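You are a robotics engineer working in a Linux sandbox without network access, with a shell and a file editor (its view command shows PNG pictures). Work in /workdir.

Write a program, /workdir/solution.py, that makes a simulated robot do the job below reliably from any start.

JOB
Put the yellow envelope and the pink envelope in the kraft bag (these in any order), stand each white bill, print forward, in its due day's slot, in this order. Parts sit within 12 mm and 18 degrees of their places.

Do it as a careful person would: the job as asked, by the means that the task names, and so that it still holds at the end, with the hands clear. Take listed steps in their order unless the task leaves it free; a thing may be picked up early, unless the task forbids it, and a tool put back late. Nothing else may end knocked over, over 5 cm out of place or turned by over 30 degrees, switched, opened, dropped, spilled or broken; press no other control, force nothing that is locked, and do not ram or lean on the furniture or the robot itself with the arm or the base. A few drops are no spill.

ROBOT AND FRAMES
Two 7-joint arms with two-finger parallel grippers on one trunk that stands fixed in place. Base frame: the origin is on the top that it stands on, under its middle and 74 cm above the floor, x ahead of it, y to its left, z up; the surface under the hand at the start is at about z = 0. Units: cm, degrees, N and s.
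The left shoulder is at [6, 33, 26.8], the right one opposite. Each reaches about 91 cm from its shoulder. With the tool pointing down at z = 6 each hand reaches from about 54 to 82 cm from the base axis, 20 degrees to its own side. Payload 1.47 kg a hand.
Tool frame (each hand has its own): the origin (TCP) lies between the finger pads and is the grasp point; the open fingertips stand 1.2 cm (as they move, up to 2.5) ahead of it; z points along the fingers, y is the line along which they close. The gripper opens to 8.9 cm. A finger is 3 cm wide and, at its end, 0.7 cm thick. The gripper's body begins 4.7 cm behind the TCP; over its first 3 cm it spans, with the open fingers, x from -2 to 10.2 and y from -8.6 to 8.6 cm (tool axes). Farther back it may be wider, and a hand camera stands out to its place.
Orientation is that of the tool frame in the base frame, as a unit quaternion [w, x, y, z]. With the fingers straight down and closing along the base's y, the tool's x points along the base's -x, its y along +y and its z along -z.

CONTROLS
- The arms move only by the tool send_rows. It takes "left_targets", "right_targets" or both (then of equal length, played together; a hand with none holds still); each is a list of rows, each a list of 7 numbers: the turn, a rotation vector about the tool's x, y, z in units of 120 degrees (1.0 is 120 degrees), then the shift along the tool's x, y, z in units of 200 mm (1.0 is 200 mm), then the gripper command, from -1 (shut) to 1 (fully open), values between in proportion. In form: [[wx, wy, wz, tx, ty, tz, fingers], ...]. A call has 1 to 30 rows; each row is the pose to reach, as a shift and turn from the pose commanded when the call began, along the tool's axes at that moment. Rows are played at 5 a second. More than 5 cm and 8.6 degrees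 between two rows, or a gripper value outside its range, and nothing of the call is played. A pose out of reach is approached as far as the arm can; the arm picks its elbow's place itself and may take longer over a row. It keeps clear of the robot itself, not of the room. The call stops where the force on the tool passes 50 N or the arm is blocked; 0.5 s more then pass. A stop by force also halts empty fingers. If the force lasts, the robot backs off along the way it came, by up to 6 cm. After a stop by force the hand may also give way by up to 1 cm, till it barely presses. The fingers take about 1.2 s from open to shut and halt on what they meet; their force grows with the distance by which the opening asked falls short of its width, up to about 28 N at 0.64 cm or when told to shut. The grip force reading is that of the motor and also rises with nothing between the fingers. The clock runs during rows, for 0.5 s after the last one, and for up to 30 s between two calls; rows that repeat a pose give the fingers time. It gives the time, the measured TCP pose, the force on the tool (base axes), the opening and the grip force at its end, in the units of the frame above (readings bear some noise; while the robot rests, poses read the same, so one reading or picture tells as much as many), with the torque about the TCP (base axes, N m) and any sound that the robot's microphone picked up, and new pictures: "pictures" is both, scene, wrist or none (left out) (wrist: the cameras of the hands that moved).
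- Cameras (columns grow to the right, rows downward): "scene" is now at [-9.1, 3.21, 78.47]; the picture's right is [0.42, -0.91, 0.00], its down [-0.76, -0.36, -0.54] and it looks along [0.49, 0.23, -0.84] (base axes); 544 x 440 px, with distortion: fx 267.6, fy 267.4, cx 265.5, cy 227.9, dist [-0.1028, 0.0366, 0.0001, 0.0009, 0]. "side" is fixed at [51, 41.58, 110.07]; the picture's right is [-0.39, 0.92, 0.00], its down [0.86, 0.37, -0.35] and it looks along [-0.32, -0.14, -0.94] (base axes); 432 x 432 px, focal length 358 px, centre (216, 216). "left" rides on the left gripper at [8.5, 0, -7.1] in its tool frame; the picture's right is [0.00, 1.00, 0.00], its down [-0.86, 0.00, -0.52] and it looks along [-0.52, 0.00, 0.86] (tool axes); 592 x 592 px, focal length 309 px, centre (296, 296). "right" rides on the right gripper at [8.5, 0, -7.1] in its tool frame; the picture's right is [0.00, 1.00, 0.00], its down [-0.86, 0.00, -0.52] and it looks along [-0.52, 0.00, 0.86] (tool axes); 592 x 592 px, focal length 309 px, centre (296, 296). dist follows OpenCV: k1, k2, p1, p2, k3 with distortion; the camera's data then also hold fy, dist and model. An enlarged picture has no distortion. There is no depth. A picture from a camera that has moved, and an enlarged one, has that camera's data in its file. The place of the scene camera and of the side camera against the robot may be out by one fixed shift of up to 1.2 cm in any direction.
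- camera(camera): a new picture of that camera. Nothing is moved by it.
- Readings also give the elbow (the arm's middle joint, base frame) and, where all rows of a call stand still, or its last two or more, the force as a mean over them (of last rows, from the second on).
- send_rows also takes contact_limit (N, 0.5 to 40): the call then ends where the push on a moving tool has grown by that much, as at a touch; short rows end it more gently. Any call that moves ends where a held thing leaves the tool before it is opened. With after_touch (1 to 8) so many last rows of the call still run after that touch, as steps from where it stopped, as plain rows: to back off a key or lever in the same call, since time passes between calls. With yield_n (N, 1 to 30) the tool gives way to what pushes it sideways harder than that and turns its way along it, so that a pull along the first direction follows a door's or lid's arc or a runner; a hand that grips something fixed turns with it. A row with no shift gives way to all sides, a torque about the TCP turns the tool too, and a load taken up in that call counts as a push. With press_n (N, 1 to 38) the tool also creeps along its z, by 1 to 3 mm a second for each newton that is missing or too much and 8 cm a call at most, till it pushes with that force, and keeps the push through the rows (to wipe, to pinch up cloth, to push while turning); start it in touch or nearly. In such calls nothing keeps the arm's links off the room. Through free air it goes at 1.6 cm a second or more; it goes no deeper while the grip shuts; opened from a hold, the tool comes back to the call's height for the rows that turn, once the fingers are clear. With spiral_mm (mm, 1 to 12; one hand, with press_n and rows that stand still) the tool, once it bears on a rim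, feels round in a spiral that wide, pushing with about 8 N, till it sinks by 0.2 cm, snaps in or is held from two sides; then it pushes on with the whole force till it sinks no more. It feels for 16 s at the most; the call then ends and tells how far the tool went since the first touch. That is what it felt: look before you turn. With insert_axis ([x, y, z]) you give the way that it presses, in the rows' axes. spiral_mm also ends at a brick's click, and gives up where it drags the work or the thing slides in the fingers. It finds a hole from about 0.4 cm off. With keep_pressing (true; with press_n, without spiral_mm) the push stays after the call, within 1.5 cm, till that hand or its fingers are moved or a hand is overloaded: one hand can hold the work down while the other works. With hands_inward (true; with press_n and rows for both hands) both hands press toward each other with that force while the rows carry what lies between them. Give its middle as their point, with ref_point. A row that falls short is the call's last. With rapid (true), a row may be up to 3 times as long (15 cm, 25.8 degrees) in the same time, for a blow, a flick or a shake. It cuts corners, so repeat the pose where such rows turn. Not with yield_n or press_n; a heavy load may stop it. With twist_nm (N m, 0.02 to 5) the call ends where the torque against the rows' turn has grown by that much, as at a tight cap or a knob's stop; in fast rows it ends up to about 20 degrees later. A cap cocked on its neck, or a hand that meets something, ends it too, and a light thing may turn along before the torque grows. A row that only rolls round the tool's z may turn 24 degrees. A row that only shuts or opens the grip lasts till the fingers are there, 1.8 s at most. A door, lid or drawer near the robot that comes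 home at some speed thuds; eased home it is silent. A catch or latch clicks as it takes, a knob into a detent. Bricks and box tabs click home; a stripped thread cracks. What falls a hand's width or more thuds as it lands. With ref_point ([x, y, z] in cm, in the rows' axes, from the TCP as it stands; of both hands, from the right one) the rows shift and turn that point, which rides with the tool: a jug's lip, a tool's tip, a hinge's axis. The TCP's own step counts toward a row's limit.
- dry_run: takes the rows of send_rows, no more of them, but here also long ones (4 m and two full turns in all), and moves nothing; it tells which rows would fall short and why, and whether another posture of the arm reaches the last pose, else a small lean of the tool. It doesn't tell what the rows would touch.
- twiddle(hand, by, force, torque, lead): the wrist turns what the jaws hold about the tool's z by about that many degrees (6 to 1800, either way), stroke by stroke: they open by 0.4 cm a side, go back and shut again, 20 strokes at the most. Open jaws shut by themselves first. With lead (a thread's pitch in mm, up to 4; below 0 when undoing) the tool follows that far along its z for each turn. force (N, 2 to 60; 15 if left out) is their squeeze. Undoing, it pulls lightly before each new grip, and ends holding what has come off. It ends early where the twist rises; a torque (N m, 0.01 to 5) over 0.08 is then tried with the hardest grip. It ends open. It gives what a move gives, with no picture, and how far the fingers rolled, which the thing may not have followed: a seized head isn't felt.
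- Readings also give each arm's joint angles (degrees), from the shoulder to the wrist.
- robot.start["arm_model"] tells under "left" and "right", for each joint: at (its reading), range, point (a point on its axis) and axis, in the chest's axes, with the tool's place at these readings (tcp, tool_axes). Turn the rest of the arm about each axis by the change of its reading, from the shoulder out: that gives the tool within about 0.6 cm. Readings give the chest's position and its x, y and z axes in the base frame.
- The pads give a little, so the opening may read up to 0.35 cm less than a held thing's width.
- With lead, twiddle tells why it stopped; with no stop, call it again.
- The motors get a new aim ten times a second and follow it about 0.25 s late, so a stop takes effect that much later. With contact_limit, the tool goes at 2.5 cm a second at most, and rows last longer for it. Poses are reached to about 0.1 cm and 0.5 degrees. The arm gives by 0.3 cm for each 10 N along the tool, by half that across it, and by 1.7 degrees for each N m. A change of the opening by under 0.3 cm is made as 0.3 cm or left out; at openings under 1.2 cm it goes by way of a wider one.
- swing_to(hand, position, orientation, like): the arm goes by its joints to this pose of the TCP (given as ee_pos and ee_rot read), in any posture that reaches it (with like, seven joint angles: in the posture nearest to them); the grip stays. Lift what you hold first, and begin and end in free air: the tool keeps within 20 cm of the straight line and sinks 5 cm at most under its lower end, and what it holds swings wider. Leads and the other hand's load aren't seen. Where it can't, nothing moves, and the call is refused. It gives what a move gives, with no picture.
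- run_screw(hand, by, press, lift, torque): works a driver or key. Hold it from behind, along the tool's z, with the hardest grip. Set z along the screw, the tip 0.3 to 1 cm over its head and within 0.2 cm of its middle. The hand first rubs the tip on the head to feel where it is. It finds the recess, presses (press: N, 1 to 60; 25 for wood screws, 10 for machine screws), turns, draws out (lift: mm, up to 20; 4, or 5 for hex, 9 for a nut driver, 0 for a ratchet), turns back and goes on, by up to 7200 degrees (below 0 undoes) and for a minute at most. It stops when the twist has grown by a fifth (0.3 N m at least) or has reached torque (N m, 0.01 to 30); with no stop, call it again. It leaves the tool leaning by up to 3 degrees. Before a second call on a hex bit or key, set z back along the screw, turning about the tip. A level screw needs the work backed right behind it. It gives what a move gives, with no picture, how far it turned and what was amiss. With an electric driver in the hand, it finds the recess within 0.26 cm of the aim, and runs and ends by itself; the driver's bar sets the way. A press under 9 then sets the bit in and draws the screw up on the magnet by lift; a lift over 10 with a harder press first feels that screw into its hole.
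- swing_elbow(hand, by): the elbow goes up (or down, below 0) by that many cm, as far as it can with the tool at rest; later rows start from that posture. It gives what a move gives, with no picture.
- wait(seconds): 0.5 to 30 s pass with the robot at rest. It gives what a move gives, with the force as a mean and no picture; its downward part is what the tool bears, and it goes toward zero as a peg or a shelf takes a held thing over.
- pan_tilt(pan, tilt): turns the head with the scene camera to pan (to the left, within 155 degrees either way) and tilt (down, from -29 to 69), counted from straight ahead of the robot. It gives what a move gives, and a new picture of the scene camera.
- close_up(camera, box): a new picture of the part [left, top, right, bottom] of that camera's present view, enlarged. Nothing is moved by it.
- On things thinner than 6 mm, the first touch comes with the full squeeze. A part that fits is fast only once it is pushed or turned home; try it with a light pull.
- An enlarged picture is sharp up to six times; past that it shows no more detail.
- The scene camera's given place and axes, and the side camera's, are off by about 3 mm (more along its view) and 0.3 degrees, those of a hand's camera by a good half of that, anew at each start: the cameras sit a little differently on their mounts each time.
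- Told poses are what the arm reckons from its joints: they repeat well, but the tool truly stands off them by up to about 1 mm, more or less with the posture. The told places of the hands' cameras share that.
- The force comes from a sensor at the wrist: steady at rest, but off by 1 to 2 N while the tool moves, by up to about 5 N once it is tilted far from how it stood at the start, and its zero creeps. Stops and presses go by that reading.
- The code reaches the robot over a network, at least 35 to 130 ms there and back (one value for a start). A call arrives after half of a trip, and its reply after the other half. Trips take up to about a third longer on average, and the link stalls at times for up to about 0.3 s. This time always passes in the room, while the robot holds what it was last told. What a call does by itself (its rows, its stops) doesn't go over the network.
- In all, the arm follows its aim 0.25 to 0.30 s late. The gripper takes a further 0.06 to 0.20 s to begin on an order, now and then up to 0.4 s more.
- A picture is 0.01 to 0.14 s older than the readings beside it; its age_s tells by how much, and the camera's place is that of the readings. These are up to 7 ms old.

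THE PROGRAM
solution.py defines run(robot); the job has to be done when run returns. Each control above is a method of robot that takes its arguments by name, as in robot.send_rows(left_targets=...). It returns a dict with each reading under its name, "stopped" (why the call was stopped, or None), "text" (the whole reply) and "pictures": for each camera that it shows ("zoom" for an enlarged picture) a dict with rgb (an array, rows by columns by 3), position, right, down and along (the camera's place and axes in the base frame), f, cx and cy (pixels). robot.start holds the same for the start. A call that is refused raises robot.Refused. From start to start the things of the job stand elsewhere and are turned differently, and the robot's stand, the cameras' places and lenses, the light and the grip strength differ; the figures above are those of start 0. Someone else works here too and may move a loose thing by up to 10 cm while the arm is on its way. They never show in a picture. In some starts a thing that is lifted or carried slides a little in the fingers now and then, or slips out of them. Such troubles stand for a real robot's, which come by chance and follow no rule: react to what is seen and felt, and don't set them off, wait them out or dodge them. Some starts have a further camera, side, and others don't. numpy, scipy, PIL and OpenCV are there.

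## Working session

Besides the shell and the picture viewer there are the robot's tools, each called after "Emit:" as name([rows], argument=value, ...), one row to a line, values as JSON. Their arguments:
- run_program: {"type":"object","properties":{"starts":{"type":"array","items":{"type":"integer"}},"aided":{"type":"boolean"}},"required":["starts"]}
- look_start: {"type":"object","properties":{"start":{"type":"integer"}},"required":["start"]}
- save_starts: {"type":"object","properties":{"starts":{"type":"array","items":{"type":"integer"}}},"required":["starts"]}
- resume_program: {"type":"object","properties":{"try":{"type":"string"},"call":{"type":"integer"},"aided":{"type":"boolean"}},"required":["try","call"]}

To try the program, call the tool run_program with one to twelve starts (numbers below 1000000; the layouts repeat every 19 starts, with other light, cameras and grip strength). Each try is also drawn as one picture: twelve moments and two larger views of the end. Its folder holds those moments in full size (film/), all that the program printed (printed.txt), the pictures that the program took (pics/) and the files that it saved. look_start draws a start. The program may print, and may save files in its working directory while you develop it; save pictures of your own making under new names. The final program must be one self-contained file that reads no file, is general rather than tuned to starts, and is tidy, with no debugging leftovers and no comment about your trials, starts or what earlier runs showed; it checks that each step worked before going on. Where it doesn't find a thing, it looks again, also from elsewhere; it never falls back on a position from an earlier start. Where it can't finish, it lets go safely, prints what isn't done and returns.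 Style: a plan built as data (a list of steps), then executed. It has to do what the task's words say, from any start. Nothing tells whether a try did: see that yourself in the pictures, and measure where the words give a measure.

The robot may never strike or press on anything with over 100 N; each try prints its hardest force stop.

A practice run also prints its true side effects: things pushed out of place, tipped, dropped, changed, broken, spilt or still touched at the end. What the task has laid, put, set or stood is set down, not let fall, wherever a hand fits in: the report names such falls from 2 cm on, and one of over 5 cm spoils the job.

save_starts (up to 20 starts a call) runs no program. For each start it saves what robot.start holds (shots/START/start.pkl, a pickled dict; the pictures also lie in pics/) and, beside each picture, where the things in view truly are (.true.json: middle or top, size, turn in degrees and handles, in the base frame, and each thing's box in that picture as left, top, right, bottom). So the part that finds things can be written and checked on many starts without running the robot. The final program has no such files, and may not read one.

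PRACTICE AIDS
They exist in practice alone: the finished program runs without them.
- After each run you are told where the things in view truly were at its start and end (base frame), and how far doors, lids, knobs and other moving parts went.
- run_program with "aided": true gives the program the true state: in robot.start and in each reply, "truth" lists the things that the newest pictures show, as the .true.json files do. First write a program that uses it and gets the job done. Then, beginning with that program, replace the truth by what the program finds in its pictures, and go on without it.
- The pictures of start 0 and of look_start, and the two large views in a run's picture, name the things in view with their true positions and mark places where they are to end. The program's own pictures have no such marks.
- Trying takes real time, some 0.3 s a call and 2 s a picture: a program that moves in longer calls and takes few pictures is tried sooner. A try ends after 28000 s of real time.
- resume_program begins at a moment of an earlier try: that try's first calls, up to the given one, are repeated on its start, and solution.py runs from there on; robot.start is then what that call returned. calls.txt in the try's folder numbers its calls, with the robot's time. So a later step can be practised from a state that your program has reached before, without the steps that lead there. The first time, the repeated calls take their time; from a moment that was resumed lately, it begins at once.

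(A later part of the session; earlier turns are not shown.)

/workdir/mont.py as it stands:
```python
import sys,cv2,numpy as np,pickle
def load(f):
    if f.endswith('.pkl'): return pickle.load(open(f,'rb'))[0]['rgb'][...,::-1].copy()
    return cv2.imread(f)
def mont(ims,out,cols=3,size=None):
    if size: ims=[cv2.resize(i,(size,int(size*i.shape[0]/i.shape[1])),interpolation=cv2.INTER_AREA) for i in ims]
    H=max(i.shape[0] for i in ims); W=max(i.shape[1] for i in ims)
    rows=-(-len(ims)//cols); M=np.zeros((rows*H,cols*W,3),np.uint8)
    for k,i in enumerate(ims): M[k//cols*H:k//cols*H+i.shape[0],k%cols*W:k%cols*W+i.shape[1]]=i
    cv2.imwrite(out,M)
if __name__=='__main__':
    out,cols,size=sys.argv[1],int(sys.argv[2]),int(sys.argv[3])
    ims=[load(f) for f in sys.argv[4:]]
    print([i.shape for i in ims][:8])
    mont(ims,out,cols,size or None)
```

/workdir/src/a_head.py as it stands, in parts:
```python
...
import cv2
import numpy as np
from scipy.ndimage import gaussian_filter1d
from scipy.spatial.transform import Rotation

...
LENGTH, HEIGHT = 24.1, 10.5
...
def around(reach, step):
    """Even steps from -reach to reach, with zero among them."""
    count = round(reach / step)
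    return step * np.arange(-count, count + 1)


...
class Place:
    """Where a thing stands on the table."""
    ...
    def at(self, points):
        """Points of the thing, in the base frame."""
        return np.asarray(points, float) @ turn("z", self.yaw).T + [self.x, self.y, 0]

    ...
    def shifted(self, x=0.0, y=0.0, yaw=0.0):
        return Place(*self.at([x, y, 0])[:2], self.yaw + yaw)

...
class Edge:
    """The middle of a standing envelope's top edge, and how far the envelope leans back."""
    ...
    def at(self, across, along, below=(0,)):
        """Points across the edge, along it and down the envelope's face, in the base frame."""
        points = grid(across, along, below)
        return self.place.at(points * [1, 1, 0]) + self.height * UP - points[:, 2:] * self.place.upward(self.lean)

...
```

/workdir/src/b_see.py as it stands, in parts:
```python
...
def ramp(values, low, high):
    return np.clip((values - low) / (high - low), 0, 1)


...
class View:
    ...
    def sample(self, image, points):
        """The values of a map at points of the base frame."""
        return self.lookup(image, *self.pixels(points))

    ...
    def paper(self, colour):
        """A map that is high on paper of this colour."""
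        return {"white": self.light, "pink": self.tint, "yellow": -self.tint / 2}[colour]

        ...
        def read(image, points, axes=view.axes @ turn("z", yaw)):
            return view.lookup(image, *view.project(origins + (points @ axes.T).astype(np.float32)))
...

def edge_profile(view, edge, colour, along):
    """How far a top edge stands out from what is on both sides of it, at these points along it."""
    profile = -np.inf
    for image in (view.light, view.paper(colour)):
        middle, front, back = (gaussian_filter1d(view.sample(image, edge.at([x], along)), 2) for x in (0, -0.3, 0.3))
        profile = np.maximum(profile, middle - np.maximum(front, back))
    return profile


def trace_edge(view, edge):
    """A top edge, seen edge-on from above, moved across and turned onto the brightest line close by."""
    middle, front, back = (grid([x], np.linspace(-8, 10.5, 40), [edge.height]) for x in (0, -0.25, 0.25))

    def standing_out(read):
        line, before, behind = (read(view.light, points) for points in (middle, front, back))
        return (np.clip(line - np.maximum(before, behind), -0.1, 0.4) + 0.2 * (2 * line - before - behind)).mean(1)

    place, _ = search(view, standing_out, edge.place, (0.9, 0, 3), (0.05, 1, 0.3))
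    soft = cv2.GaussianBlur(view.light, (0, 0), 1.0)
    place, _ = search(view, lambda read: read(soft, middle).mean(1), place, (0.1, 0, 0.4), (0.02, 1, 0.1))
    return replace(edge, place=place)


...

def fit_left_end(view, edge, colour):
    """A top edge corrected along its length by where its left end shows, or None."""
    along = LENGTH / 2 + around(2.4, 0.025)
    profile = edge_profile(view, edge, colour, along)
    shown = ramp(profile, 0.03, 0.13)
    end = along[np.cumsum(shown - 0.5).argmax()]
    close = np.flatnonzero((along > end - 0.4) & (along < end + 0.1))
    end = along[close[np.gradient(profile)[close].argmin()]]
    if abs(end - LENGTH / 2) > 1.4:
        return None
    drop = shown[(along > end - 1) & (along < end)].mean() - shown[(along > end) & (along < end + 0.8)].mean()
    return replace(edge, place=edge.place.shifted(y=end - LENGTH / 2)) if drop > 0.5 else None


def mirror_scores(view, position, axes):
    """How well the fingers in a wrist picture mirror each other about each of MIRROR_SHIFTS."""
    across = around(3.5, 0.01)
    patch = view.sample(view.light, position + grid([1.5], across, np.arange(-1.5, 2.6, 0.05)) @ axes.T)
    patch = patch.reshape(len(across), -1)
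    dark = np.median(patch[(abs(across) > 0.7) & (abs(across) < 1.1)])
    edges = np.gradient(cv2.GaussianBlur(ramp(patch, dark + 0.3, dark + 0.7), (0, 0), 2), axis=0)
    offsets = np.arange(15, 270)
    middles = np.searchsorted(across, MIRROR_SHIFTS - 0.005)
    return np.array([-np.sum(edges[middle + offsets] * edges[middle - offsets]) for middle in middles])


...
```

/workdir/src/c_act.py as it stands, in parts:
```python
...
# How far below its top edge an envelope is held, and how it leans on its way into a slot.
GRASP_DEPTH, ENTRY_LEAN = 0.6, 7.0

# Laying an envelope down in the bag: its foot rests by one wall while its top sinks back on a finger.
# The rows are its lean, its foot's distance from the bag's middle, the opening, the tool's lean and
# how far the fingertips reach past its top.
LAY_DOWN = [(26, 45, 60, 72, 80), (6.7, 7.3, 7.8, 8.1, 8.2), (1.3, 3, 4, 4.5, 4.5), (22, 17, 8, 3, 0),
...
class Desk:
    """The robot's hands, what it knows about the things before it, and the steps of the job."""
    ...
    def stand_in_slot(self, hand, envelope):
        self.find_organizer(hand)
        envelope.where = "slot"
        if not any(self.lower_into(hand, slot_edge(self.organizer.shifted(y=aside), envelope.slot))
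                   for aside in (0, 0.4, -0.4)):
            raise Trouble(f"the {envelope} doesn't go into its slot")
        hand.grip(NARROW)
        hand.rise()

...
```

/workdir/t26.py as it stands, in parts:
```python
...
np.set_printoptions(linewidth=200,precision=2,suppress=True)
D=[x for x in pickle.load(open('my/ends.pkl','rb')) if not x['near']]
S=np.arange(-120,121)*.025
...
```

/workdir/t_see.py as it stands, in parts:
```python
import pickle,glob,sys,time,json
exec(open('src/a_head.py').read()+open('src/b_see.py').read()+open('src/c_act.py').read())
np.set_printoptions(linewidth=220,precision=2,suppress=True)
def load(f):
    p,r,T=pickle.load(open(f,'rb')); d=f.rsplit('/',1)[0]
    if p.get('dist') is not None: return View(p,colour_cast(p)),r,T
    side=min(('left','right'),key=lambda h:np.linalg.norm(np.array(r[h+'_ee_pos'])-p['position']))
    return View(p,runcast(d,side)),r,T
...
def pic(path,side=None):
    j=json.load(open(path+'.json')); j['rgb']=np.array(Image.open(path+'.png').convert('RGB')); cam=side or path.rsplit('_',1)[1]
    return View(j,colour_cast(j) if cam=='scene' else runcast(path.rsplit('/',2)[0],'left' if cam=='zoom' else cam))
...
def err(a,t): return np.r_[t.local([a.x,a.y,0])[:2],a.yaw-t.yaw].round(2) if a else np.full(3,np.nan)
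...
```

```bash
cd /workdir && mkdir -p old/v028 && cp src/*.py solution.py old/v028/ && python3 - <<'EOF'
import re
s=open('src/b_see.py').read()
a=s.index('def edge_profile'); b=s.index('def trace_edge')
s=s[:a]+'''def edge_lines(view, edge, colour, along, across=0.0):
    """The brightness and the paper's map at these points along a top edge, or beside it."""
    points = edge.at([across], along)
    return gaussian_filter1d([view.sample(image, points) for image in (view.light, view.paper(colour))], 2)


def edge_profile(view, edge, colour, along):
    """How far a top edge stands out from what is on both sides of it, at these points along it."""
    middle, front, back = (edge_lines(view, edge, colour, along, across) for across in (0, -0.3, 0.3))
    return (middle - np.maximum(front, back)).max(0)


'''+s[b:]
a=s.index('def fit_left_end'); b=s.index('def mirror_scores')
s=s[:a]+'''def fit_left_end(view, edge, colour):
    """A top edge corrected along its length by where it breaks off sharply on the left, or None."""
    shifts, span = around(2.4, 0.025), 40
    along = LENGTH / 2 + shifts
    profile = edge_profile(view, edge, colour, along)
    fall = np.minimum(-np.gradient(edge_lines(view, edge, colour, along), axis=1).min(0), -np.gradient(profile))
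    levels = np.median(sliding_window_view(profile[:-1], span), axis=1)
    before, after = levels[:-span], levels[span:]
    gone = ramp(before, 0.03, 0.13) * ramp(after / np.maximum(before, 0.03), 0.6, 0.1)
    score = fall[span:-span] * gone
    return replace(edge, place=edge.place.shifted(y=shifts[span + score.argmax()])) if score.max() > 0.01 else None


'''+s[b:]
open('src/b_see.py','w').write(s)
h=open('src/a_head.py').read()
h=h.replace("import numpy as np\n","import numpy as np\nfrom numpy.lib.stride_tricks import sliding_window_view\n")
open('src/a_head.py','w').write(h)
EOF
cat > t27.py <<'EOF'
from t_see import *
new=fit_left_end
ns={}; exec(open('old/v028/a_head.py').read()+open('old/v028/b_see.py').read(),ns); old=ns['fit_left_end']
D=[x for x in pickle.load(open('my/ends.pkl','rb')) if not x['near']]
SH=[0,-1,1,-2.2,2.2,-3,3,-4.5,4.5,-7,7,-10,10]
R=np.full((2,len(D),len(SH)),np.nan)
for i,x in enumerate(D):
    v=pic(x['f']); e=Edge(Place(*x['edge'][:3]),x['edge'][3],10)
    for j,s in enumerate(SH):
        for m,fn in enumerate((old,new)):
            r=fn(v,replace(e,place=e.place.shifted(y=s)),x['c'])
            if r: R[m,i,j]=err(r.place,e.place)[1]
for m in (0,1):
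    print('old' if m==0 else 'new')
    for j,s in enumerate(SH):
        r=R[m,:,j]; bad=np.flatnonzero(abs(r)>.65); print(s,'found',(~np.isnan(r)).sum(),'bad',len(bad),bad[:10],r[bad][:10])
print('missed',np.flatnonzero(np.isnan(R[1,:,0])))
EOF
time python3 t27.py
```

```text
old
0 found 377 bad 1 [289] [1.27]
-1 found 363 bad 0 [] []
1 found 370 bad 2 [288 289] [1.58 1.28]
-2.2 found 0 bad 0 [] []
2.2 found 2 bad 2 [288 289] [1.58 1.28]
-3 found 0 bad 0 [] []
3 found 3 bad 3 [173 251 252] [1.88 2.18 2.13]
-4.5 found 0 bad 0 [] []
4.5 found 0 bad 0 [] []
-7 found 0 bad 0 [] []
7 found 0 bad 0 [] []
-10 found 0 bad 0 [] []
10 found 0 bad 0 [] []
new
0 found 378 bad 0 [] []
-1 found 376 bad 0 [] []
1 found 378 bad 0 [] []
-2.2 found 3 bad 3 [  0 222 223] [-2.88 -3.08 -3.  ]
2.2 found 3 bad 3 [41 80 83] [0.88 0.85 0.8 ]
-3 found 3 bad 3 [  0 222 223] [-2.88 -3.08 -3.  ]
3 found 0 bad 0 [] []
-4.5 found 1 bad 1 [222] [-3.1]
4.5 found 0 bad 0 [] []
-7 found 0 bad 0 [] []
7 found 0 bad 0 [] []
-10 found 0 bad 0 [] []
10 found 0 bad 0 [] []
missed []
real	0m20.531s
user	0m20.073s
sys	0m0.567s
```

```bash
cd /workdir && cat > t28.py <<'EOF'
from t_see import *
D=[x for x in pickle.load(open('my/ends.pkl','rb')) if not x['near']]
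def parts(view,edge,colour):
    shifts, span = around(2.4, 0.025), 40
    along = LENGTH / 2 + shifts
    profile = edge_profile(view, edge, colour, along)
    fall = np.minimum(-np.gradient(edge_lines(view, edge, colour, along), axis=1).min(0), -np.gradient(profile))
    levels = np.median(sliding_window_view(profile[:-1], span), axis=1)
    before, after = levels[:-span], levels[span:]
    gone = ramp(before, 0.03, 0.13) * ramp(after / np.maximum(before, 0.03), 0.6, 0.1)
    score = fall[span:-span] * gone; i=score.argmax()
    return np.array([shifts[span+i],100*score[i],100*fall[span+i],before[i],after[i]])
for i,s in [(0,-3),(222,-3),(223,-3),(41,2.2),(80,2.2),(83,2.2),(41,0),(80,0),(83,0),(288,0),(289,0)]:
    x=D[i]; v=pic(x['f']); e=Edge(Place(*x['edge'][:3]),x['edge'][3],10)
    print(i,s,x['k'],x['f'],parts(v,replace(e,place=e.place.shifted(y=s)),x['c']))
R=[]
for x in D:
    v=pic(x['f']); e=Edge(Place(*x['edge'][:3]),x['edge'][3],10); R.append(parts(v,e,x['c']))
R=np.array(R); print(np.percentile(R,[0,1,5,50,95,99,100],axis=0))
for s in (-1,):
  for i,x in enumerate(D):
    v=pic(x['f']); e=Edge(Place(*x['edge'][:3]),x['edge'][3],10); p=parts(v,replace(e,place=e.place.shifted(y=s)),x['c'])
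    if p[1]<1: print(i,R[i],p)
EOF
python3 t28.py
```

```text
0 -3 0 runs/013_start11/pics/019_left [0.12 1.45 1.55 1.25 0.17]
222 -3 0 runs/026_start53/pics/019_left [-0.08  1.29  1.39  1.12  0.15]
223 -3 1 runs/026_start53/pics/044_left [0.   1.08 1.32 1.42 0.27]
41 2.2 9 runs/014_start0/pics/152_left [-1.33  1.52  1.52  0.14 -0.09]
80 2.2 8 runs/020_start39/pics/138_left [-1.35  1.11  1.11  0.78 -0.  ]
83 2.2 7 runs/020_start39/pics/192_left [-1.4   1.56  1.56  0.82 -0.2 ]
41 0 9 runs/014_start0/pics/152_left [0.38 3.08 3.55 0.21 0.04]
80 0 8 runs/020_start39/pics/138_left [ 0.35 21.49 21.49  1.22 -0.  ]
83 0 7 runs/020_start39/pics/192_left [ 0.3  21.66 21.66  1.25 -0.14]
288 0 2 runs/028_start2001/pics/224_left [-0.03  4.79  6.26  0.31  0.07]
289 0 2 runs/028_start2001/pics/226_left [-0.08  3.62  6.2   0.35  0.11]
[[-0.48  1.57  1.57  0.12 -0.32]
 [-0.41  1.84  1.84  0.16 -0.25]
 [-0.33  2.87  2.87  0.22 -0.17]
 [-0.03 13.64 13.64  0.84 -0.01]
 [ 0.35 23.51 23.51  1.38  0.02]
 [ 0.48 25.7  25.7   1.5   0.04]
 [ 0.5  27.01 27.01  1.57  0.11]]
84 [ 0.5   9.97  9.97  0.46 -0.01] [ 1.4   0.89  0.89  0.46 -0.01]
86 [ 0.5  12.   12.    0.62  0.01] [1.4  0.37 0.37 0.62 0.01]
```

```bash
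cd /workdir && python3 - <<'EOF'
s=open('src/b_see.py').read()
a=s.index("    gone = ramp(before"); b=s.index('def mirror_scores')
s=s[:a]+'''    level = np.maximum(before, 0.2)
    score = fall[span:-span] / level * ramp(before, 0.03, 0.13) * ramp(after / level, 0.7, 0.2)
    return replace(edge, place=edge.place.shifted(y=shifts[span + score.argmax()])) if score.max() > 0.045 else None


'''+s[b:]
open('src/b_see.py','w').write(s)
EOF
python3 t27.py | sed -n '/new/,$p'
```

```text
new
0 found 378 bad 0 [] []
-1 found 375 bad 0 [] []
1 found 378 bad 0 [] []
-2.2 found 0 bad 0 [] []
2.2 found 2 bad 2 [ 41 289] [0.88 1.35]
-3 found 0 bad 0 [] []
3 found 0 bad 0 [] []
-4.5 found 0 bad 0 [] []
4.5 found 0 bad 0 [] []
-7 found 0 bad 0 [] []
7 found 0 bad 0 [] []
-10 found 0 bad 0 [] []
10 found 0 bad 0 [] []
missed []
```

```bash
cd /workdir && python3 - <<'EOF'
s=open('src/c_act.py').read()
s=s.replace('''GRASP_DEPTH, ENTRY_LEAN = 0.6, 7.0
''','''GRASP_DEPTH, ENTRY_LEAN = 0.6, 7.0

# How far to the side a held envelope is moved, in turn, for as long as it lands on one of the organizer's rails.
SIDESTEPS = (0, 0.45, -0.45, 0.9, -0.9, 1.35, -1.35)
''')
s=s.replace("for aside in (0, 0.4, -0.4)):","for aside in SIDESTEPS):")
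open('src/c_act.py','w').write(s)
EOF
cat dev_log.py; echo ------; cat dev_fault.py; sed -n '/^def edge_lines/,/^def mirror_scores/p' src/b_see.py
```

```text
# ---- development only
def _wrap(cls, name, after):
    f = getattr(cls, name)
    def g(*a, **k):
        r = f(*a, **k); after(r, *a); return r
    setattr(cls, name, g)
_LOG = open("log.txt", "w")
def _log(*a): print(*a, file=_LOG, flush=True)
def _r(p): return None if p is None else np.round([p.x, p.y, p.yaw], 2).tolist() if isinstance(p, Place) else _r(p.place)
_wrap(Hand, "play", lambda r, h, st: _log(h.reading["time"], h.side, len(st), h.reading[h.side + "_ee_pos"], "F", h.reading[h.side + "_wrist_force"], "w", h.reading[h.side + "_gripper_width"], "short %.2f" % np.linalg.norm(h.position - st[-1][0]), (h.reading["stopped"] or "")[:60], [l for l in h.reading["text"].split("\n") if "sound" in l or "heard" in l]))
for _n in ("fit_organizer", "fit_bag", "fit_holder", "fit_top_edge", "fit_left_end", "trace_edge", "spot_bag", "spot_organizer"):
    def _mk(n, f):
        def g(*a, **k):
            r = f(*a, **k); _log("   ", n, _r(r)); return r
        return g
    globals()[_n] = _mk(_n, globals()[_n])
_attempt = attempt
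def attempt(desk, d, *a):
    _log("STEP", d); return _attempt(desk, d, *a)
_ds = day_scores
def day_scores(v, e):
    r = _ds(v, e); o = np.argsort(r)[::-1]; _log("    day", o[0] + 1, "%.3f" % r[o[0]], o[1] + 1, "%.3f" % (r[o[0]] - r[o[1]])); return r
_es = Desk.check_bills
def _cb(self):
    _es(self); v = self.left.look(); _log("    strengths", [round(float(edge_strength(v, slot_edge(self.organizer, k))), 2) for k in range(9)])
Desk.check_bills = _cb
_bw = by_bag_wall
def by_bag_wall(view, bag, way):
    _log("    wall %.2f" % view.sample(view.warm, bag.at(grid([-way * BAG_X], np.arange(0, 10), np.arange(3, 8)))).mean()); return _bw(view, bag, way)
_lb = lies_in_bag
def lies_in_bag(view, bag, colour):
    _log("    inbag %.2f" % np.percentile(view.sample(view.paper(colour), bag.at(grid(around(6, 1), around(9, 1), [0.3]))), 65)); return _lb(view, bag, colour)
_dh = depth_held
def depth_held(*a):
    r = _dh(*a); _log("    depth %.2f" % r); return r
------


# ---- fault injection
_state = {"step": "", "n": 0, "desk": None}
_attempt2 = attempt
def _once(key):
    if key in _state: return False
    _state[key] = 1; return True
def _truth(hand, key):
    t = hand.reading.get("truth") or []; t = t["things"] if isinstance(t, dict) else t
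    return [(x["name"], x["centre"], x.get("tilt"), x.get("foot_top_z")) for x in t if key in x["name"]]
_NAME = {1: "rent", 5: "phone", 9: "water", 11: "dentist", 15: "power", 16: "gym", 20: "gas", 23: "insur", 28: "cable"}
def attempt(desk, d, action, *a):
    _state["step"] = d; _state["desk"] = desk; env = next((x for x in a if isinstance(x, Envelope)), None); _state["env"] = env
    if env and _once(d):
        if d.startswith("pass the yellow"): desk.holder = desk.holder.shifted(6.6, 0); desk.organizer = desk.organizer.shifted(7, -7, 8)
        if d.startswith("put the yellow"): desk.organizer = desk.organizer.shifted(-8, 5); desk.bag = desk.bag.shifted(8, 6, 15)
        if d.startswith("pass the pink"): desk.holder = desk.holder.shifted(-5, -7, 10)
        if d.startswith("put the pink"): desk.bag = desk.bag.shifted(-9, -3)
    r = _attempt2(desk, d, action, *a)
    if env and env.day: _log("TRUTH", _truth(desk.left, _NAME[env.day]))
    return r
_fo = Desk.find_organizer
def _find_organizer(self, hand):
    _fo(self, hand); env = _state["env"]
    if env and env.day and hand.holds and (env.day == 28 or _once(("org", env.day))):
        self.organizer = self.organizer.shifted(*{1: (0, 0.75), 5: (0, -1.5), 9: (1.2, 0), 11: (0.5, 0), 15: (-0.5, 0), 28: (1.2, 0)}.get(env.day, (0, 0)))
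Desk.find_organizer = _find_organizer
_rise = Hand.rise
def _rise2(self):
    env = _state.get("env")
    if env and env.day == 16 and self.holds and _once("slip16"):
        self.move((self.position - 2.5 * self.axes[:, 2], self.axes)); self.grip(NARROW); self.move((self.position - 3 * self.axes[:, 2], self.axes)); self.grip(SHUT)
    _rise(self)
Hand.rise = _rise2
_feel = Hand.feel
def _feel2(self, pose, force):
    env = _state.get("env")
    if env and env.day == 20 and self.holds and _once("slip20"):
        self.move((self.position + 4 * self.axes[:, 2], self.axes)); self.grip(NARROW); self.move((self.position - 2 * self.axes[:, 2], self.axes)); self.grip(SHUT)
        raise Trouble("injected slip")
    r = _feel(self, pose, force)
    if env and env.day and self.holds: _log("TRUTH feel", _truth(self, _NAME[env.day]))
    return r
Hand.feel = _feel2
_li = Desk.lower_into
def _lower(hand, edge):
    global ENTRY_LEAN
    env = _state.get("env")
    ENTRY_LEAN = -7.0 if env and env.day == 23 and _once("lean23") else 7.0
    return _li(hand, edge)
Desk.lower_into = staticmethod(_lower)
def edge_lines(view, edge, colour, along, across=0.0):
    """The brightness and the paper's map at these points along a top edge, or beside it."""
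    points = edge.at([across], along)
    return gaussian_filter1d([view.sample(image, points) for image in (view.light, view.paper(colour))], 2)


def edge_profile(view, edge, colour, along):
    """How far a top edge stands out from what is on both sides of it, at these points along it."""
    middle, front, back = (edge_lines(view, edge, colour, along, across) for across in (0, -0.3, 0.3))
    return (middle - np.maximum(front, back)).max(0)


def trace_edge(view, edge):
    """A top edge, seen edge-on from above, moved across and turned onto the brightest line close by."""
    middle, front, back = (grid([x], np.linspace(-8, 10.5, 40), [edge.height]) for x in (0, -0.25, 0.25))

    def standing_out(read):
        line, before, behind = (read(view.light, points) for points in (middle, front, back))
        return (np.clip(line - np.maximum(before, behind), -0.1, 0.4) + 0.2 * (2 * line - before - behind)).mean(1)

    place, _ = search(view, standing_out, edge.place, (0.9, 0, 3), (0.05, 1, 0.3))
    soft = cv2.GaussianBlur(view.light, (0, 0), 1.0)
    place, _ = search(view, lambda read: read(soft, middle).mean(1), place, (0.1, 0, 0.4), (0.02, 1, 0.1))
    return replace(edge, place=place)


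def fit_top_edge(view, edge, colour):
    """The traced top edge if it is of paper and shows along its length, or None."""
    edge, along = trace_edge(view, edge), np.arange(-8, 10, 0.025)
    shown = ramp(edge_profile(view, edge, colour, along), 0.03, 0.13)
    wooden = np.median(view.sample(view.brown, edge.at([0], along))) > 0.15
    return edge if shown.mean() > 0.75 and not wooden else None


def fit_left_end(view, edge, colour):
    """A top edge corrected along its length by where it breaks off sharply on the left, or None."""
    shifts, span = around(2.4, 0.025), 40
    along = LENGTH / 2 + shifts
    profile = edge_profile(view, edge, colour, along)
    fall = np.minimum(-np.gradient(edge_lines(view, edge, colour, along), axis=1).min(0), -np.gradient(profile))
    levels = np.median(sliding_window_view(profile[:-1], span), axis=1)
    before, after = levels[:-span], levels[span:]
    level = np.maximum(before, 0.2)
    score = fall[span:-span] / level * ramp(before, 0.03, 0.13) * ramp(after / level, 0.7, 0.2)
    return replace(edge, place=edge.place.shifted(y=shifts[span + score.argmax()])) if score.max() > 0.045 else None


def mirror_scores(view, position, axes):
```

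```bash
cd /workdir && cat > dev_fault2.py <<'EOF'


# ---- fault injection: off-centre grips
_sh = Desk.sight_in_holder
def _sight(self, envelope):
    e = _sh(self, envelope); off = {5: 1.25, 11: -1.25, 16: 0.75, 28: -0.75}.get(envelope.day, 0)
    return e and replace(e, place=e.place.shifted(y=off))
Desk.sight_in_holder = _sight
EOF
cat src/a_head.py src/b_see.py src/c_act.py dev_log.py dev_fault2.py > solution.py && python3 -m py_compile solution.py && echo ok
```

```text
ok
```

Emit:
run_program(starts=[2001,2005])

```text
start 2001: the program ran to its end; ended at 496 s after 325 calls; force stops 0; side effects: none; picture: runs/029_start2001/film.png
truly, at the start (base frame, cm): yellow envelope middle [26.1, 27.9, 6.4], turned -70.0 degrees; kraft bag middle [32.8, -37.5, 6.4]; pink envelope middle [28.3, 28.3, 6.8], turned -70.0 degrees; rent bill middle [36.4, 31.8, 8.4], turned -70.0 degrees; phone bill middle [42.6, 33.9, 9.6], turned -70.0 degrees; water bill middle [32.4, 29.9, 7.6], turned -70.0 degrees; dentist bill middle [46.7, 35.5, 10.4], turned -70.0 degrees; power bill middle [40.6, 33.1, 9.2], turned -70.0 degrees; gym bill middle [44.9, 34.1, 10.0], turned -70.0 degrees; gas bill middle [30.1, 29.7, 7.2], turned -70.0 degrees; insurance bill middle [38.7, 31.9, 8.8], turned -70.0 degrees; cable bill middle [34.4, 30.7, 8.0], turned -70.0 degrees; bill organizer middle [25.8, -5.0, 5.0], turned -90.0 degrees; letter holder middle [35.9, 31.3, 4.9], turned -70.0 degrees
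truly, at the end (base frame, cm): yellow envelope middle [30.3, -37.0, 0.1], turned -78.0 degrees; kraft bag middle [33.6, -37.5, 6.4]; pink envelope middle [34.5, -37.2, 0.3], turned -89.0 degrees; rent bill middle [16.8, -5.1, 6.4], turned -90.0 degrees; phone bill middle [19.2, -5.0, 6.9], turned -90.0 degrees; water bill middle [21.7, -5.2, 7.4], turned -90.0 degrees; dentist bill middle [24.0, -4.9, 7.9], turned -90.0 degrees; power bill middle [26.4, -4.9, 8.4], turned -90.0 degrees; gym bill middle [28.8, -4.9, 8.9], turned -90.0 degrees; gas bill middle [31.3, -5.0, 9.4], turned -90.0 degrees; insurance bill middle [33.6, -5.1, 9.9], turned -90.0 degrees; cable bill middle [36.1, -4.8, 10.4], turned -90.0 degrees; bill organizer middle [25.8, -5.0, 5.0], turned -90.0 degrees; letter holder middle [36.0, 31.3, 4.9], turned -71.0 degrees
Trying to pass the yellow envelope to the right hand: the left hand was stopped: stopped in row 5 (left hand): the held thing left the tool; the commanded pose is now the measured one
Trying to put the yellow envelope in the bag: the right hand was stopped: stopped in row 5 (right hand): the held thing left the tool; the commanded pose is now the measured one
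The mail is sorted.

start 2005: the program ran to its end; ended at 473 s after 305 calls; force stops 0; side effects: none; picture: runs/029_start2005/film.png
truly, at the start (base frame, cm): yellow envelope middle [21.2, 32.4, 6.4], turned -104.0 degrees; kraft bag middle [42.8, -37.5, 6.4]; pink envelope middle [23.2, 31.6, 6.8], turned -104.0 degrees; rent bill middle [31.9, 30.0, 8.4], turned -104.0 degrees; phone bill middle [38.3, 28.2, 9.6], turned -104.0 degrees; water bill middle [27.5, 30.6, 7.6], turned -104.0 degrees; dentist bill middle [42.6, 27.2, 10.4], turned -104.0 degrees; power bill middle [36.1, 28.7, 9.2], turned -104.0 degrees; gym bill middle [40.3, 27.1, 10.0], turned -104.0 degrees; gas bill middle [25.5, 31.7, 7.2], turned -104.0 degrees; insurance bill middle [33.9, 28.8, 8.8], turned -104.0 degrees; cable bill middle [29.7, 30.2, 8.0], turned -104.0 degrees; bill organizer middle [35.8, -5.0, 5.0], turned -90.0 degrees; letter holder middle [31.2, 29.8, 4.9], turned -104.0 degrees
truly, at the end (base frame, cm): yellow envelope middle [40.9, -37.4, 0.1], turned -91.0 degrees; kraft bag middle [43.0, -37.6, 6.4]; pink envelope middle [44.9, -37.3, 0.2], turned -90.0 degrees; rent bill middle [26.9, -5.1, 6.4], turned -90.0 degrees; phone bill middle [29.2, -5.0, 6.9], turned -90.0 degrees; water bill middle [31.6, -5.0, 7.4], turned -90.0 degrees; dentist bill middle [34.0, -4.9, 7.9], turned -90.0 degrees; power bill middle [36.4, -5.0, 8.4], turned -90.0 degrees; gym bill middle [38.8, -5.2, 8.9], turned -90.0 degrees; gas bill middle [41.2, -5.0, 9.4], turned -90.0 degrees; insurance bill middle [43.6, -5.0, 9.9], turned -90.0 degrees; cable bill middle [46.0, -4.9, 10.4], turned -90.0 degrees; bill organizer middle [35.8, -5.0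, 5.0], turned -90.0 degrees; letter holder middle [31.4, 29.8, 4.9], turned -105.0 degrees; short upright middle [28.9, -60.2, 3.6], turned -90.0 degrees
The mail is sorted.
```

```bash
cd /workdir && ls runs/029_start2001 | head -20; grep -n "left the tool\|STEP" runs/029_start2001/log.txt | head -20; sed -n '/STEP pass the yellow/,/STEP pass the pink/p' runs/029_start2001/log.txt | cut -c1-200; echo; cat runs/028_start2001/printed.txt
```

```text
calls.txt
film
film.png
log.txt
pics
printed.txt
solution.py
1:STEP raise the hands
4:STEP find the organizer and the bag
7:STEP find the mail and read it
22:STEP pass the yellow envelope to the right hand
32:25.5 left 7 [29.27, 29.08, 25.38] F [0.0, 0.5, 0.2] w 0.0 short 5.72 stopped in row 5 (left hand): the held thing left the tool;  []
33:STEP pass the yellow envelope to the right hand
55:STEP put the yellow envelope in the bag
66:66.0 right 7 [22.24, -5.01, 25.38] F [0.3, 0.3, 0.3] w 0.0 short 5.69 stopped in row 5 (right hand): the held thing left the tool; []
67:STEP put the yellow envelope in the bag
93:STEP pass the pink envelope to the right hand
114:STEP put the pink envelope in the bag
139:STEP stand the bill due on day 1 in its slot
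160:STEP stand the bill due on day 5 in its slot
200:STEP stand the bill due on day 9 in its slot
220:STEP stand the bill due on day 11 in its slot
264:STEP stand the bill due on day 15 in its slot
284:STEP stand the bill due on day 16 in its slot
316:STEP stand the bill due on day 20 in its slot
336:STEP stand the bill due on day 23 in its slot
356:STEP stand the bill due on day 28 in its slot
STEP pass the yellow envelope to the right hand
16.4 right 4 [35.95, -35.02, 40.01] F [0.2, 0.1, -0.1] w 0.79 short 0.05  []
17.8 left 4 [29.19, 30.73, 27.75] F [0.0, 0.2, 0.5] w 0.79 short 0.03  []
    trace_edge [27.0, 28.37, 19.46]
    fit_top_edge [27.0, 28.37, 19.46]
    fit_left_end [27.05, 28.23, 19.46]
19.6 left 5 [27.96, 28.53, 17.01] F [0.1, 0.3, 0.5] w 0.79 short 0.03  []
    trace_edge [27.05, 28.23, 19.66]
23.0 left 3 [26.91, 28.14, 11.0] F [0.0, 0.4, 0.4] w 0.79 short 0.07  []
24.0 left 1 [26.92, 28.14, 11.0] F [0.3, 0.3, 0.4] w 0.16 short 0.01  []
25.5 left 7 [29.27, 29.08, 25.38] F [0.0, 0.5, 0.2] w 0.0 short 5.72 stopped in row 5 (left hand): the held thing left the tool;  []
STEP pass the yellow envelope to the right hand
26.9 left 4 [30.27, 29.41, 30.97] F [0.0, 0.1, 0.4] w 0.0 short 0.08  []
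28.1 left 1 [30.26, 29.4, 30.95] F [-0.2, 0.1, 0.5] w 0.79 short 0.02  []
29.2 left 2 [29.12, 30.74, 27.79] F [-0.1, 0.2, 0.3] w 0.79 short 0.05  []
    trace_edge [26.97, 28.36, 19.66]
    fit_top_edge [26.97, 28.36, 19.66]
    fit_left_end [27.0, 28.27, 19.66]
30.9 left 5 [27.82, 28.64, 16.97] F [0.0, 0.2, 0.6] w 0.79 short 0.10  []
    trace_edge [27.0, 28.27, 19.56]
34.2 left 3 [26.93, 28.18, 11.01] F [0.0, 0.4, 0.5] w 0.79 short 0.06  []
35.7 left 1 [26.93, 28.18, 11.02] F [-0.2, 0.3, 0.9] w 0.16 short 0.01  []
37.7 left 7 [30.27, 29.4, 31.07] F [0.0, 0.4, 0.1] w 0.16 short 0.08  []
40.0 left 8 [26.07, -1.12, 30.97] F [-0.1, 0.1, 0.0] w 0.16 short 0.14  []
    fit_organizer [25.81, -5.05, 0.03]
41.5 left 3 [22.08, -4.98, 31.12] F [0.2, 0.3, 0.2] w 0.16 short 0.15  []
43.1 left 5 [20.39, -5.0, 18.64] F [0.1, 0.3, 0.4] w 0.16 short 0.14  []
46.6 left 4 [19.71, -5.09, 12.29] F [-0.2, 0.4, 1.2] w 0.16 short 3.11 stopped in row 3 (left hand): the force on the tool changed  []
47.9 left 1 [19.71, -5.09, 12.29] F [0.0, 0.3, 0.5] w 0.79 short 0.00  []
49.9 left 7 [22.06, -5.05, 30.99] F [0.0, 0.2, 0.2] w 0.79 short 0.05  []
51.0 left 2 [22.41, -3.53, 27.85] F [0.2, 0.2, 0.6] w 0.79 short 0.06  []
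    trace_edge [20.08, -5.05, 0.13]
    fit_top_edge [20.08, -5.05, 0.13]
STEP put the yellow envelope in the bag
53.7 left 9 [31.99, 30.0, 33.84] F [-0.1, 0.0, 0.2] w 0.79 short 0.16  []
56.4 right 10 [25.83, -1.0, 30.97] F [0.4, 0.0, 0.2] w 0.79 short 0.06  []
    fit_organizer [25.73, -4.94, 0.3]
57.9 right 3 [22.29, -3.48, 27.85] F [0.2, -0.1, -0.1] w 0.79 short 0.04  []
    trace_edge [20.01, -4.97, 0.1]
    fit_top_edge [20.01, -4.97, 0.1]
59.6 right 5 [20.97, -4.97, 17.47] F [0.3, 0.1, 0.1] w 0.79 short 0.06  []
    trace_edge [20.09, -4.97, 0.4]
62.9 right 3 [19.9, -4.98, 11.52] F [0.4, 0.0, 0.0] w 0.79 short 0.05  []
64.4 right 1 [19.9, -4.99, 11.51] F [0.3, 0.0, 0.1] w 0.16 short 0.01  []
66.0 right 7 [22.24, -5.01, 25.38] F [0.3, 0.3, 0.3] w 0.0 short 5.69 stopped in row 5 (right hand): the held thing left the tool; []
STEP put the yellow envelope in the bag
67.4 right 4 [23.14, -5.01, 30.98] F [0.2, 0.1, 0.0] w 0.0 short 0.02  []
68.4 right 1 [23.14, -5.0, 30.98] F [0.2, 0.0, 0.1] w 0.79 short 0.01  []
69.6 right 3 [25.68, -0.94, 31.05] F [0.0, 0.2, -0.1] w 0.79 short 0.06  []
    fit_organizer [25.72, -4.91, 0.3]
71.1 right 3 [22.33, -3.43, 27.8] F [0.2, 0.2, 0.0] w 0.79 short 0.06  []
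    trace_edge [20.13, -4.94, 0.1]
    fit_top_edge [20.13, -4.94, 0.1]
72.8 right 5 [21.06, -4.98, 17.47] F [0.3, 0.3, -0.1] w 0.79 short 0.07  []
    trace_edge [20.15, -4.94, 0.3]
76.2 right 3 [20.08, -4.99, 11.45] F [0.2, 0.4, 0.1] w 0.79 short 0.08  []
77.6 right 1 [20.07, -4.98, 11.45] F [-0.5, 0.3, 0.0] w 0.16 short 0.01  []
79.6 right 7 [23.57, -4.87, 31.01] F [0.4, 0.5, 0.0] w 0.16 short 0.07  []
82.0 right 9 [33.96, -35.07, 41.94] F [0.4, 0.2, -0.4] w 0.16 short 0.10  []
    fit_bag [32.81, -37.35, 0.33]
83.8 right 5 [30.11, -37.25, 29.18] F [0.2, 0.5, -0.3] w 0.16 short 0.11  []
91.5 right 5 [30.01, -37.33, 12.19] F [0.3, 0.4, -0.2] w 0.16 short 0.11  []
    wall 1.00
    depth 0.64
93.4 right 2 [30.14, -37.36, 9.68] F [0.3, 0.2, 0.0] w 0.16 short 0.03  []
99.4 right 25 [32.57, -37.34, 7.04] F [0.1, 0.1, 0.2] w 4.45 short 0.08  []
100.8 right 1 [32.46, -37.33, 7.01] F [0.4, 0.3, 0.2] w 0.72 short 0.11  []
103.0 right 8 [32.68, -37.41, 30.95] F [0.2, 0.0, 0.0] w 0.72 short 0.08  []
104.5 right 4 [32.91, -35.33, 42.03] F [0.1, 0.0, 0.0] w 0.72 short 0.12  []
    fit_bag [31.8, -37.26, 0.83]
    inbag 0.34
STEP pass the pink envelope to the right hand

Trying to stand the bill due on day 20 in its slot: the bill due on day 20 doesn't go into its slot
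Trying to stand the bill due on day 20 in its slot: the bill due on day 20 doesn't go into its slot
Trying to stand the bill due on day 20 in its slot: the bill due on day 20 doesn't go into its slot
Not done: stand the bill due on day 20 in its slot; stand the bill due on day 23 in its slot; stand the bill due on day 28 in its slot; check the bills
```

View /workdir/runs/029_start2001/film.png

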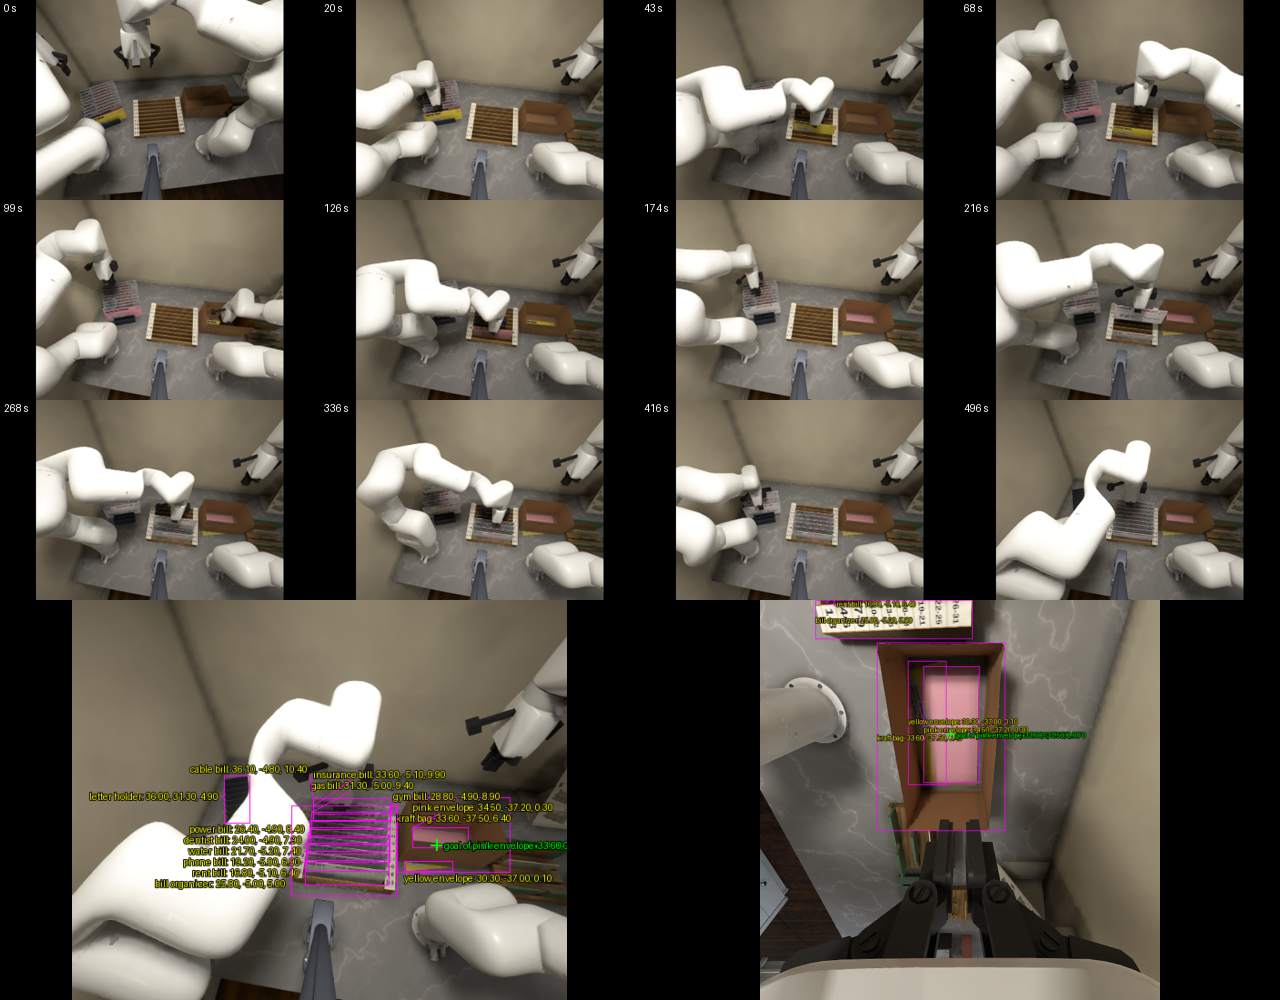

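```bash
cd /workdir && ls runs/029_start2001/film; ls runs/029_start2001/pics | grep png | sed -n 1,50p | tr '\n' ' '; sed -n '/STEP put the pink/,/STEP stand the bill due on day 1 /p' runs/029_start2001/log.txt | cut -c1-200
```

```text
00_0s.png
01_20s.png
02_43s.png
03_68s.png
04_99s.png
05_126s.png
06_174s.png
07_216s.png
08_268s.png
09_336s.png
10_416s.png
11_496s.png
000_left.png 000_right.png 000_scene.png 000_side.png 006_scene.png 008_left.png 010_left.png 012_left.png 014_zoom.png 015_zoom.png 016_zoom.png 019_left.png 022_left.png 030_left.png 033_left.png 039_left.png 048_left.png 052_right.png 054_right.png 056_right.png 065_right.png 067_right.png 069_right.png 076_right.png 080_right.png 087_right.png 088_right.png 092_left.png 094_left.png 100_left.png 109_left.png 113_right.png 115_right.png 117_right.png 123_right.png 127_right.png 134_right.png 135_right.png 138_left.png 141_left.png 147_left.png 155_left.png 157_left.png 159_left.png 165_left.png 195_left.png 198_left.png 200_left.png 205_left.png 213_left.png STEP put the pink envelope in the bag
131.6 left 9 [31.97, 30.05, 34.0] F [-0.1, -0.1, 0.1] w 0.79 short 0.06  []
134.4 right 10 [25.92, -0.95, 30.93] F [0.1, 0.0, 0.1] w 0.72 short 0.14  []
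    fit_organizer [25.74, -4.95, 0.27]
135.8 right 3 [22.3, -3.56, 27.84] F [0.3, 0.2, 0.0] w 0.72 short 0.09  []
    trace_edge [19.67, -4.98, 0.37]
    fit_top_edge [19.67, -4.98, 0.37]
137.6 right 5 [20.34, -5.03, 17.47] F [0.1, -0.1, 0.1] w 0.72 short 0.08  []
    trace_edge [19.69, -4.98, 0.57]
140.9 right 3 [19.55, -4.99, 11.52] F [-0.1, 0.2, 0.1] w 0.72 short 0.07  []
141.9 right 1 [19.64, -4.99, 11.53] F [0.1, 0.2, 0.1] w 0.16 short 0.09  []
143.9 right 7 [22.19, -4.94, 30.98] F [0.3, -0.1, 0.0] w 0.16 short 0.11  []
146.3 right 9 [31.7, -35.23, 42.18] F [-0.1, 0.3, -0.1] w 0.16 short 0.20  []
    fit_bag [31.84, -37.31, 0.83]
147.9 right 4 [34.54, -37.26, 29.17] F [-0.1, -0.1, 0.0] w 0.16 short 0.02  []
155.5 right 5 [34.42, -37.18, 12.25] F [0.0, -0.4, -0.1] w 0.16 short 0.16  []
    wall 1.00
    depth 0.60
157.5 right 2 [34.54, -37.26, 9.65] F [-0.3, 0.1, 0.0] w 0.16 short 0.03  []
164.3 right 25 [32.19, -37.34, 6.99] F [0.0, 0.0, -0.2] w 4.48 short 0.06  []
165.7 right 1 [32.19, -37.34, 6.99] F [-0.1, -0.3, -0.1] w 0.72 short 0.00  []
167.9 right 8 [32.06, -37.27, 30.99] F [0.0, 0.2, 0.1] w 0.72 short 0.10  []
169.3 right 4 [31.86, -35.24, 42.05] F [-0.1, -0.3, -0.2] w 0.72 short 0.10  []
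    fit_bag [33.59, -37.42, 0.5]
    inbag 0.41
STEP stand the bill due on day 1 in its slot
```

```bash
cd /workdir && p=runs/029_start2001/pics && python3 mont.py my/m.png 3 520 $p/076_right.png $p/080_right.png $p/087_right.png $p/088_right.png $p/127_right.png $p/135_right.png
```

```text
[(592, 592, 3), (592, 592, 3), (592, 592, 3), (592, 592, 3), (592, 592, 3), (592, 592, 3)]
```

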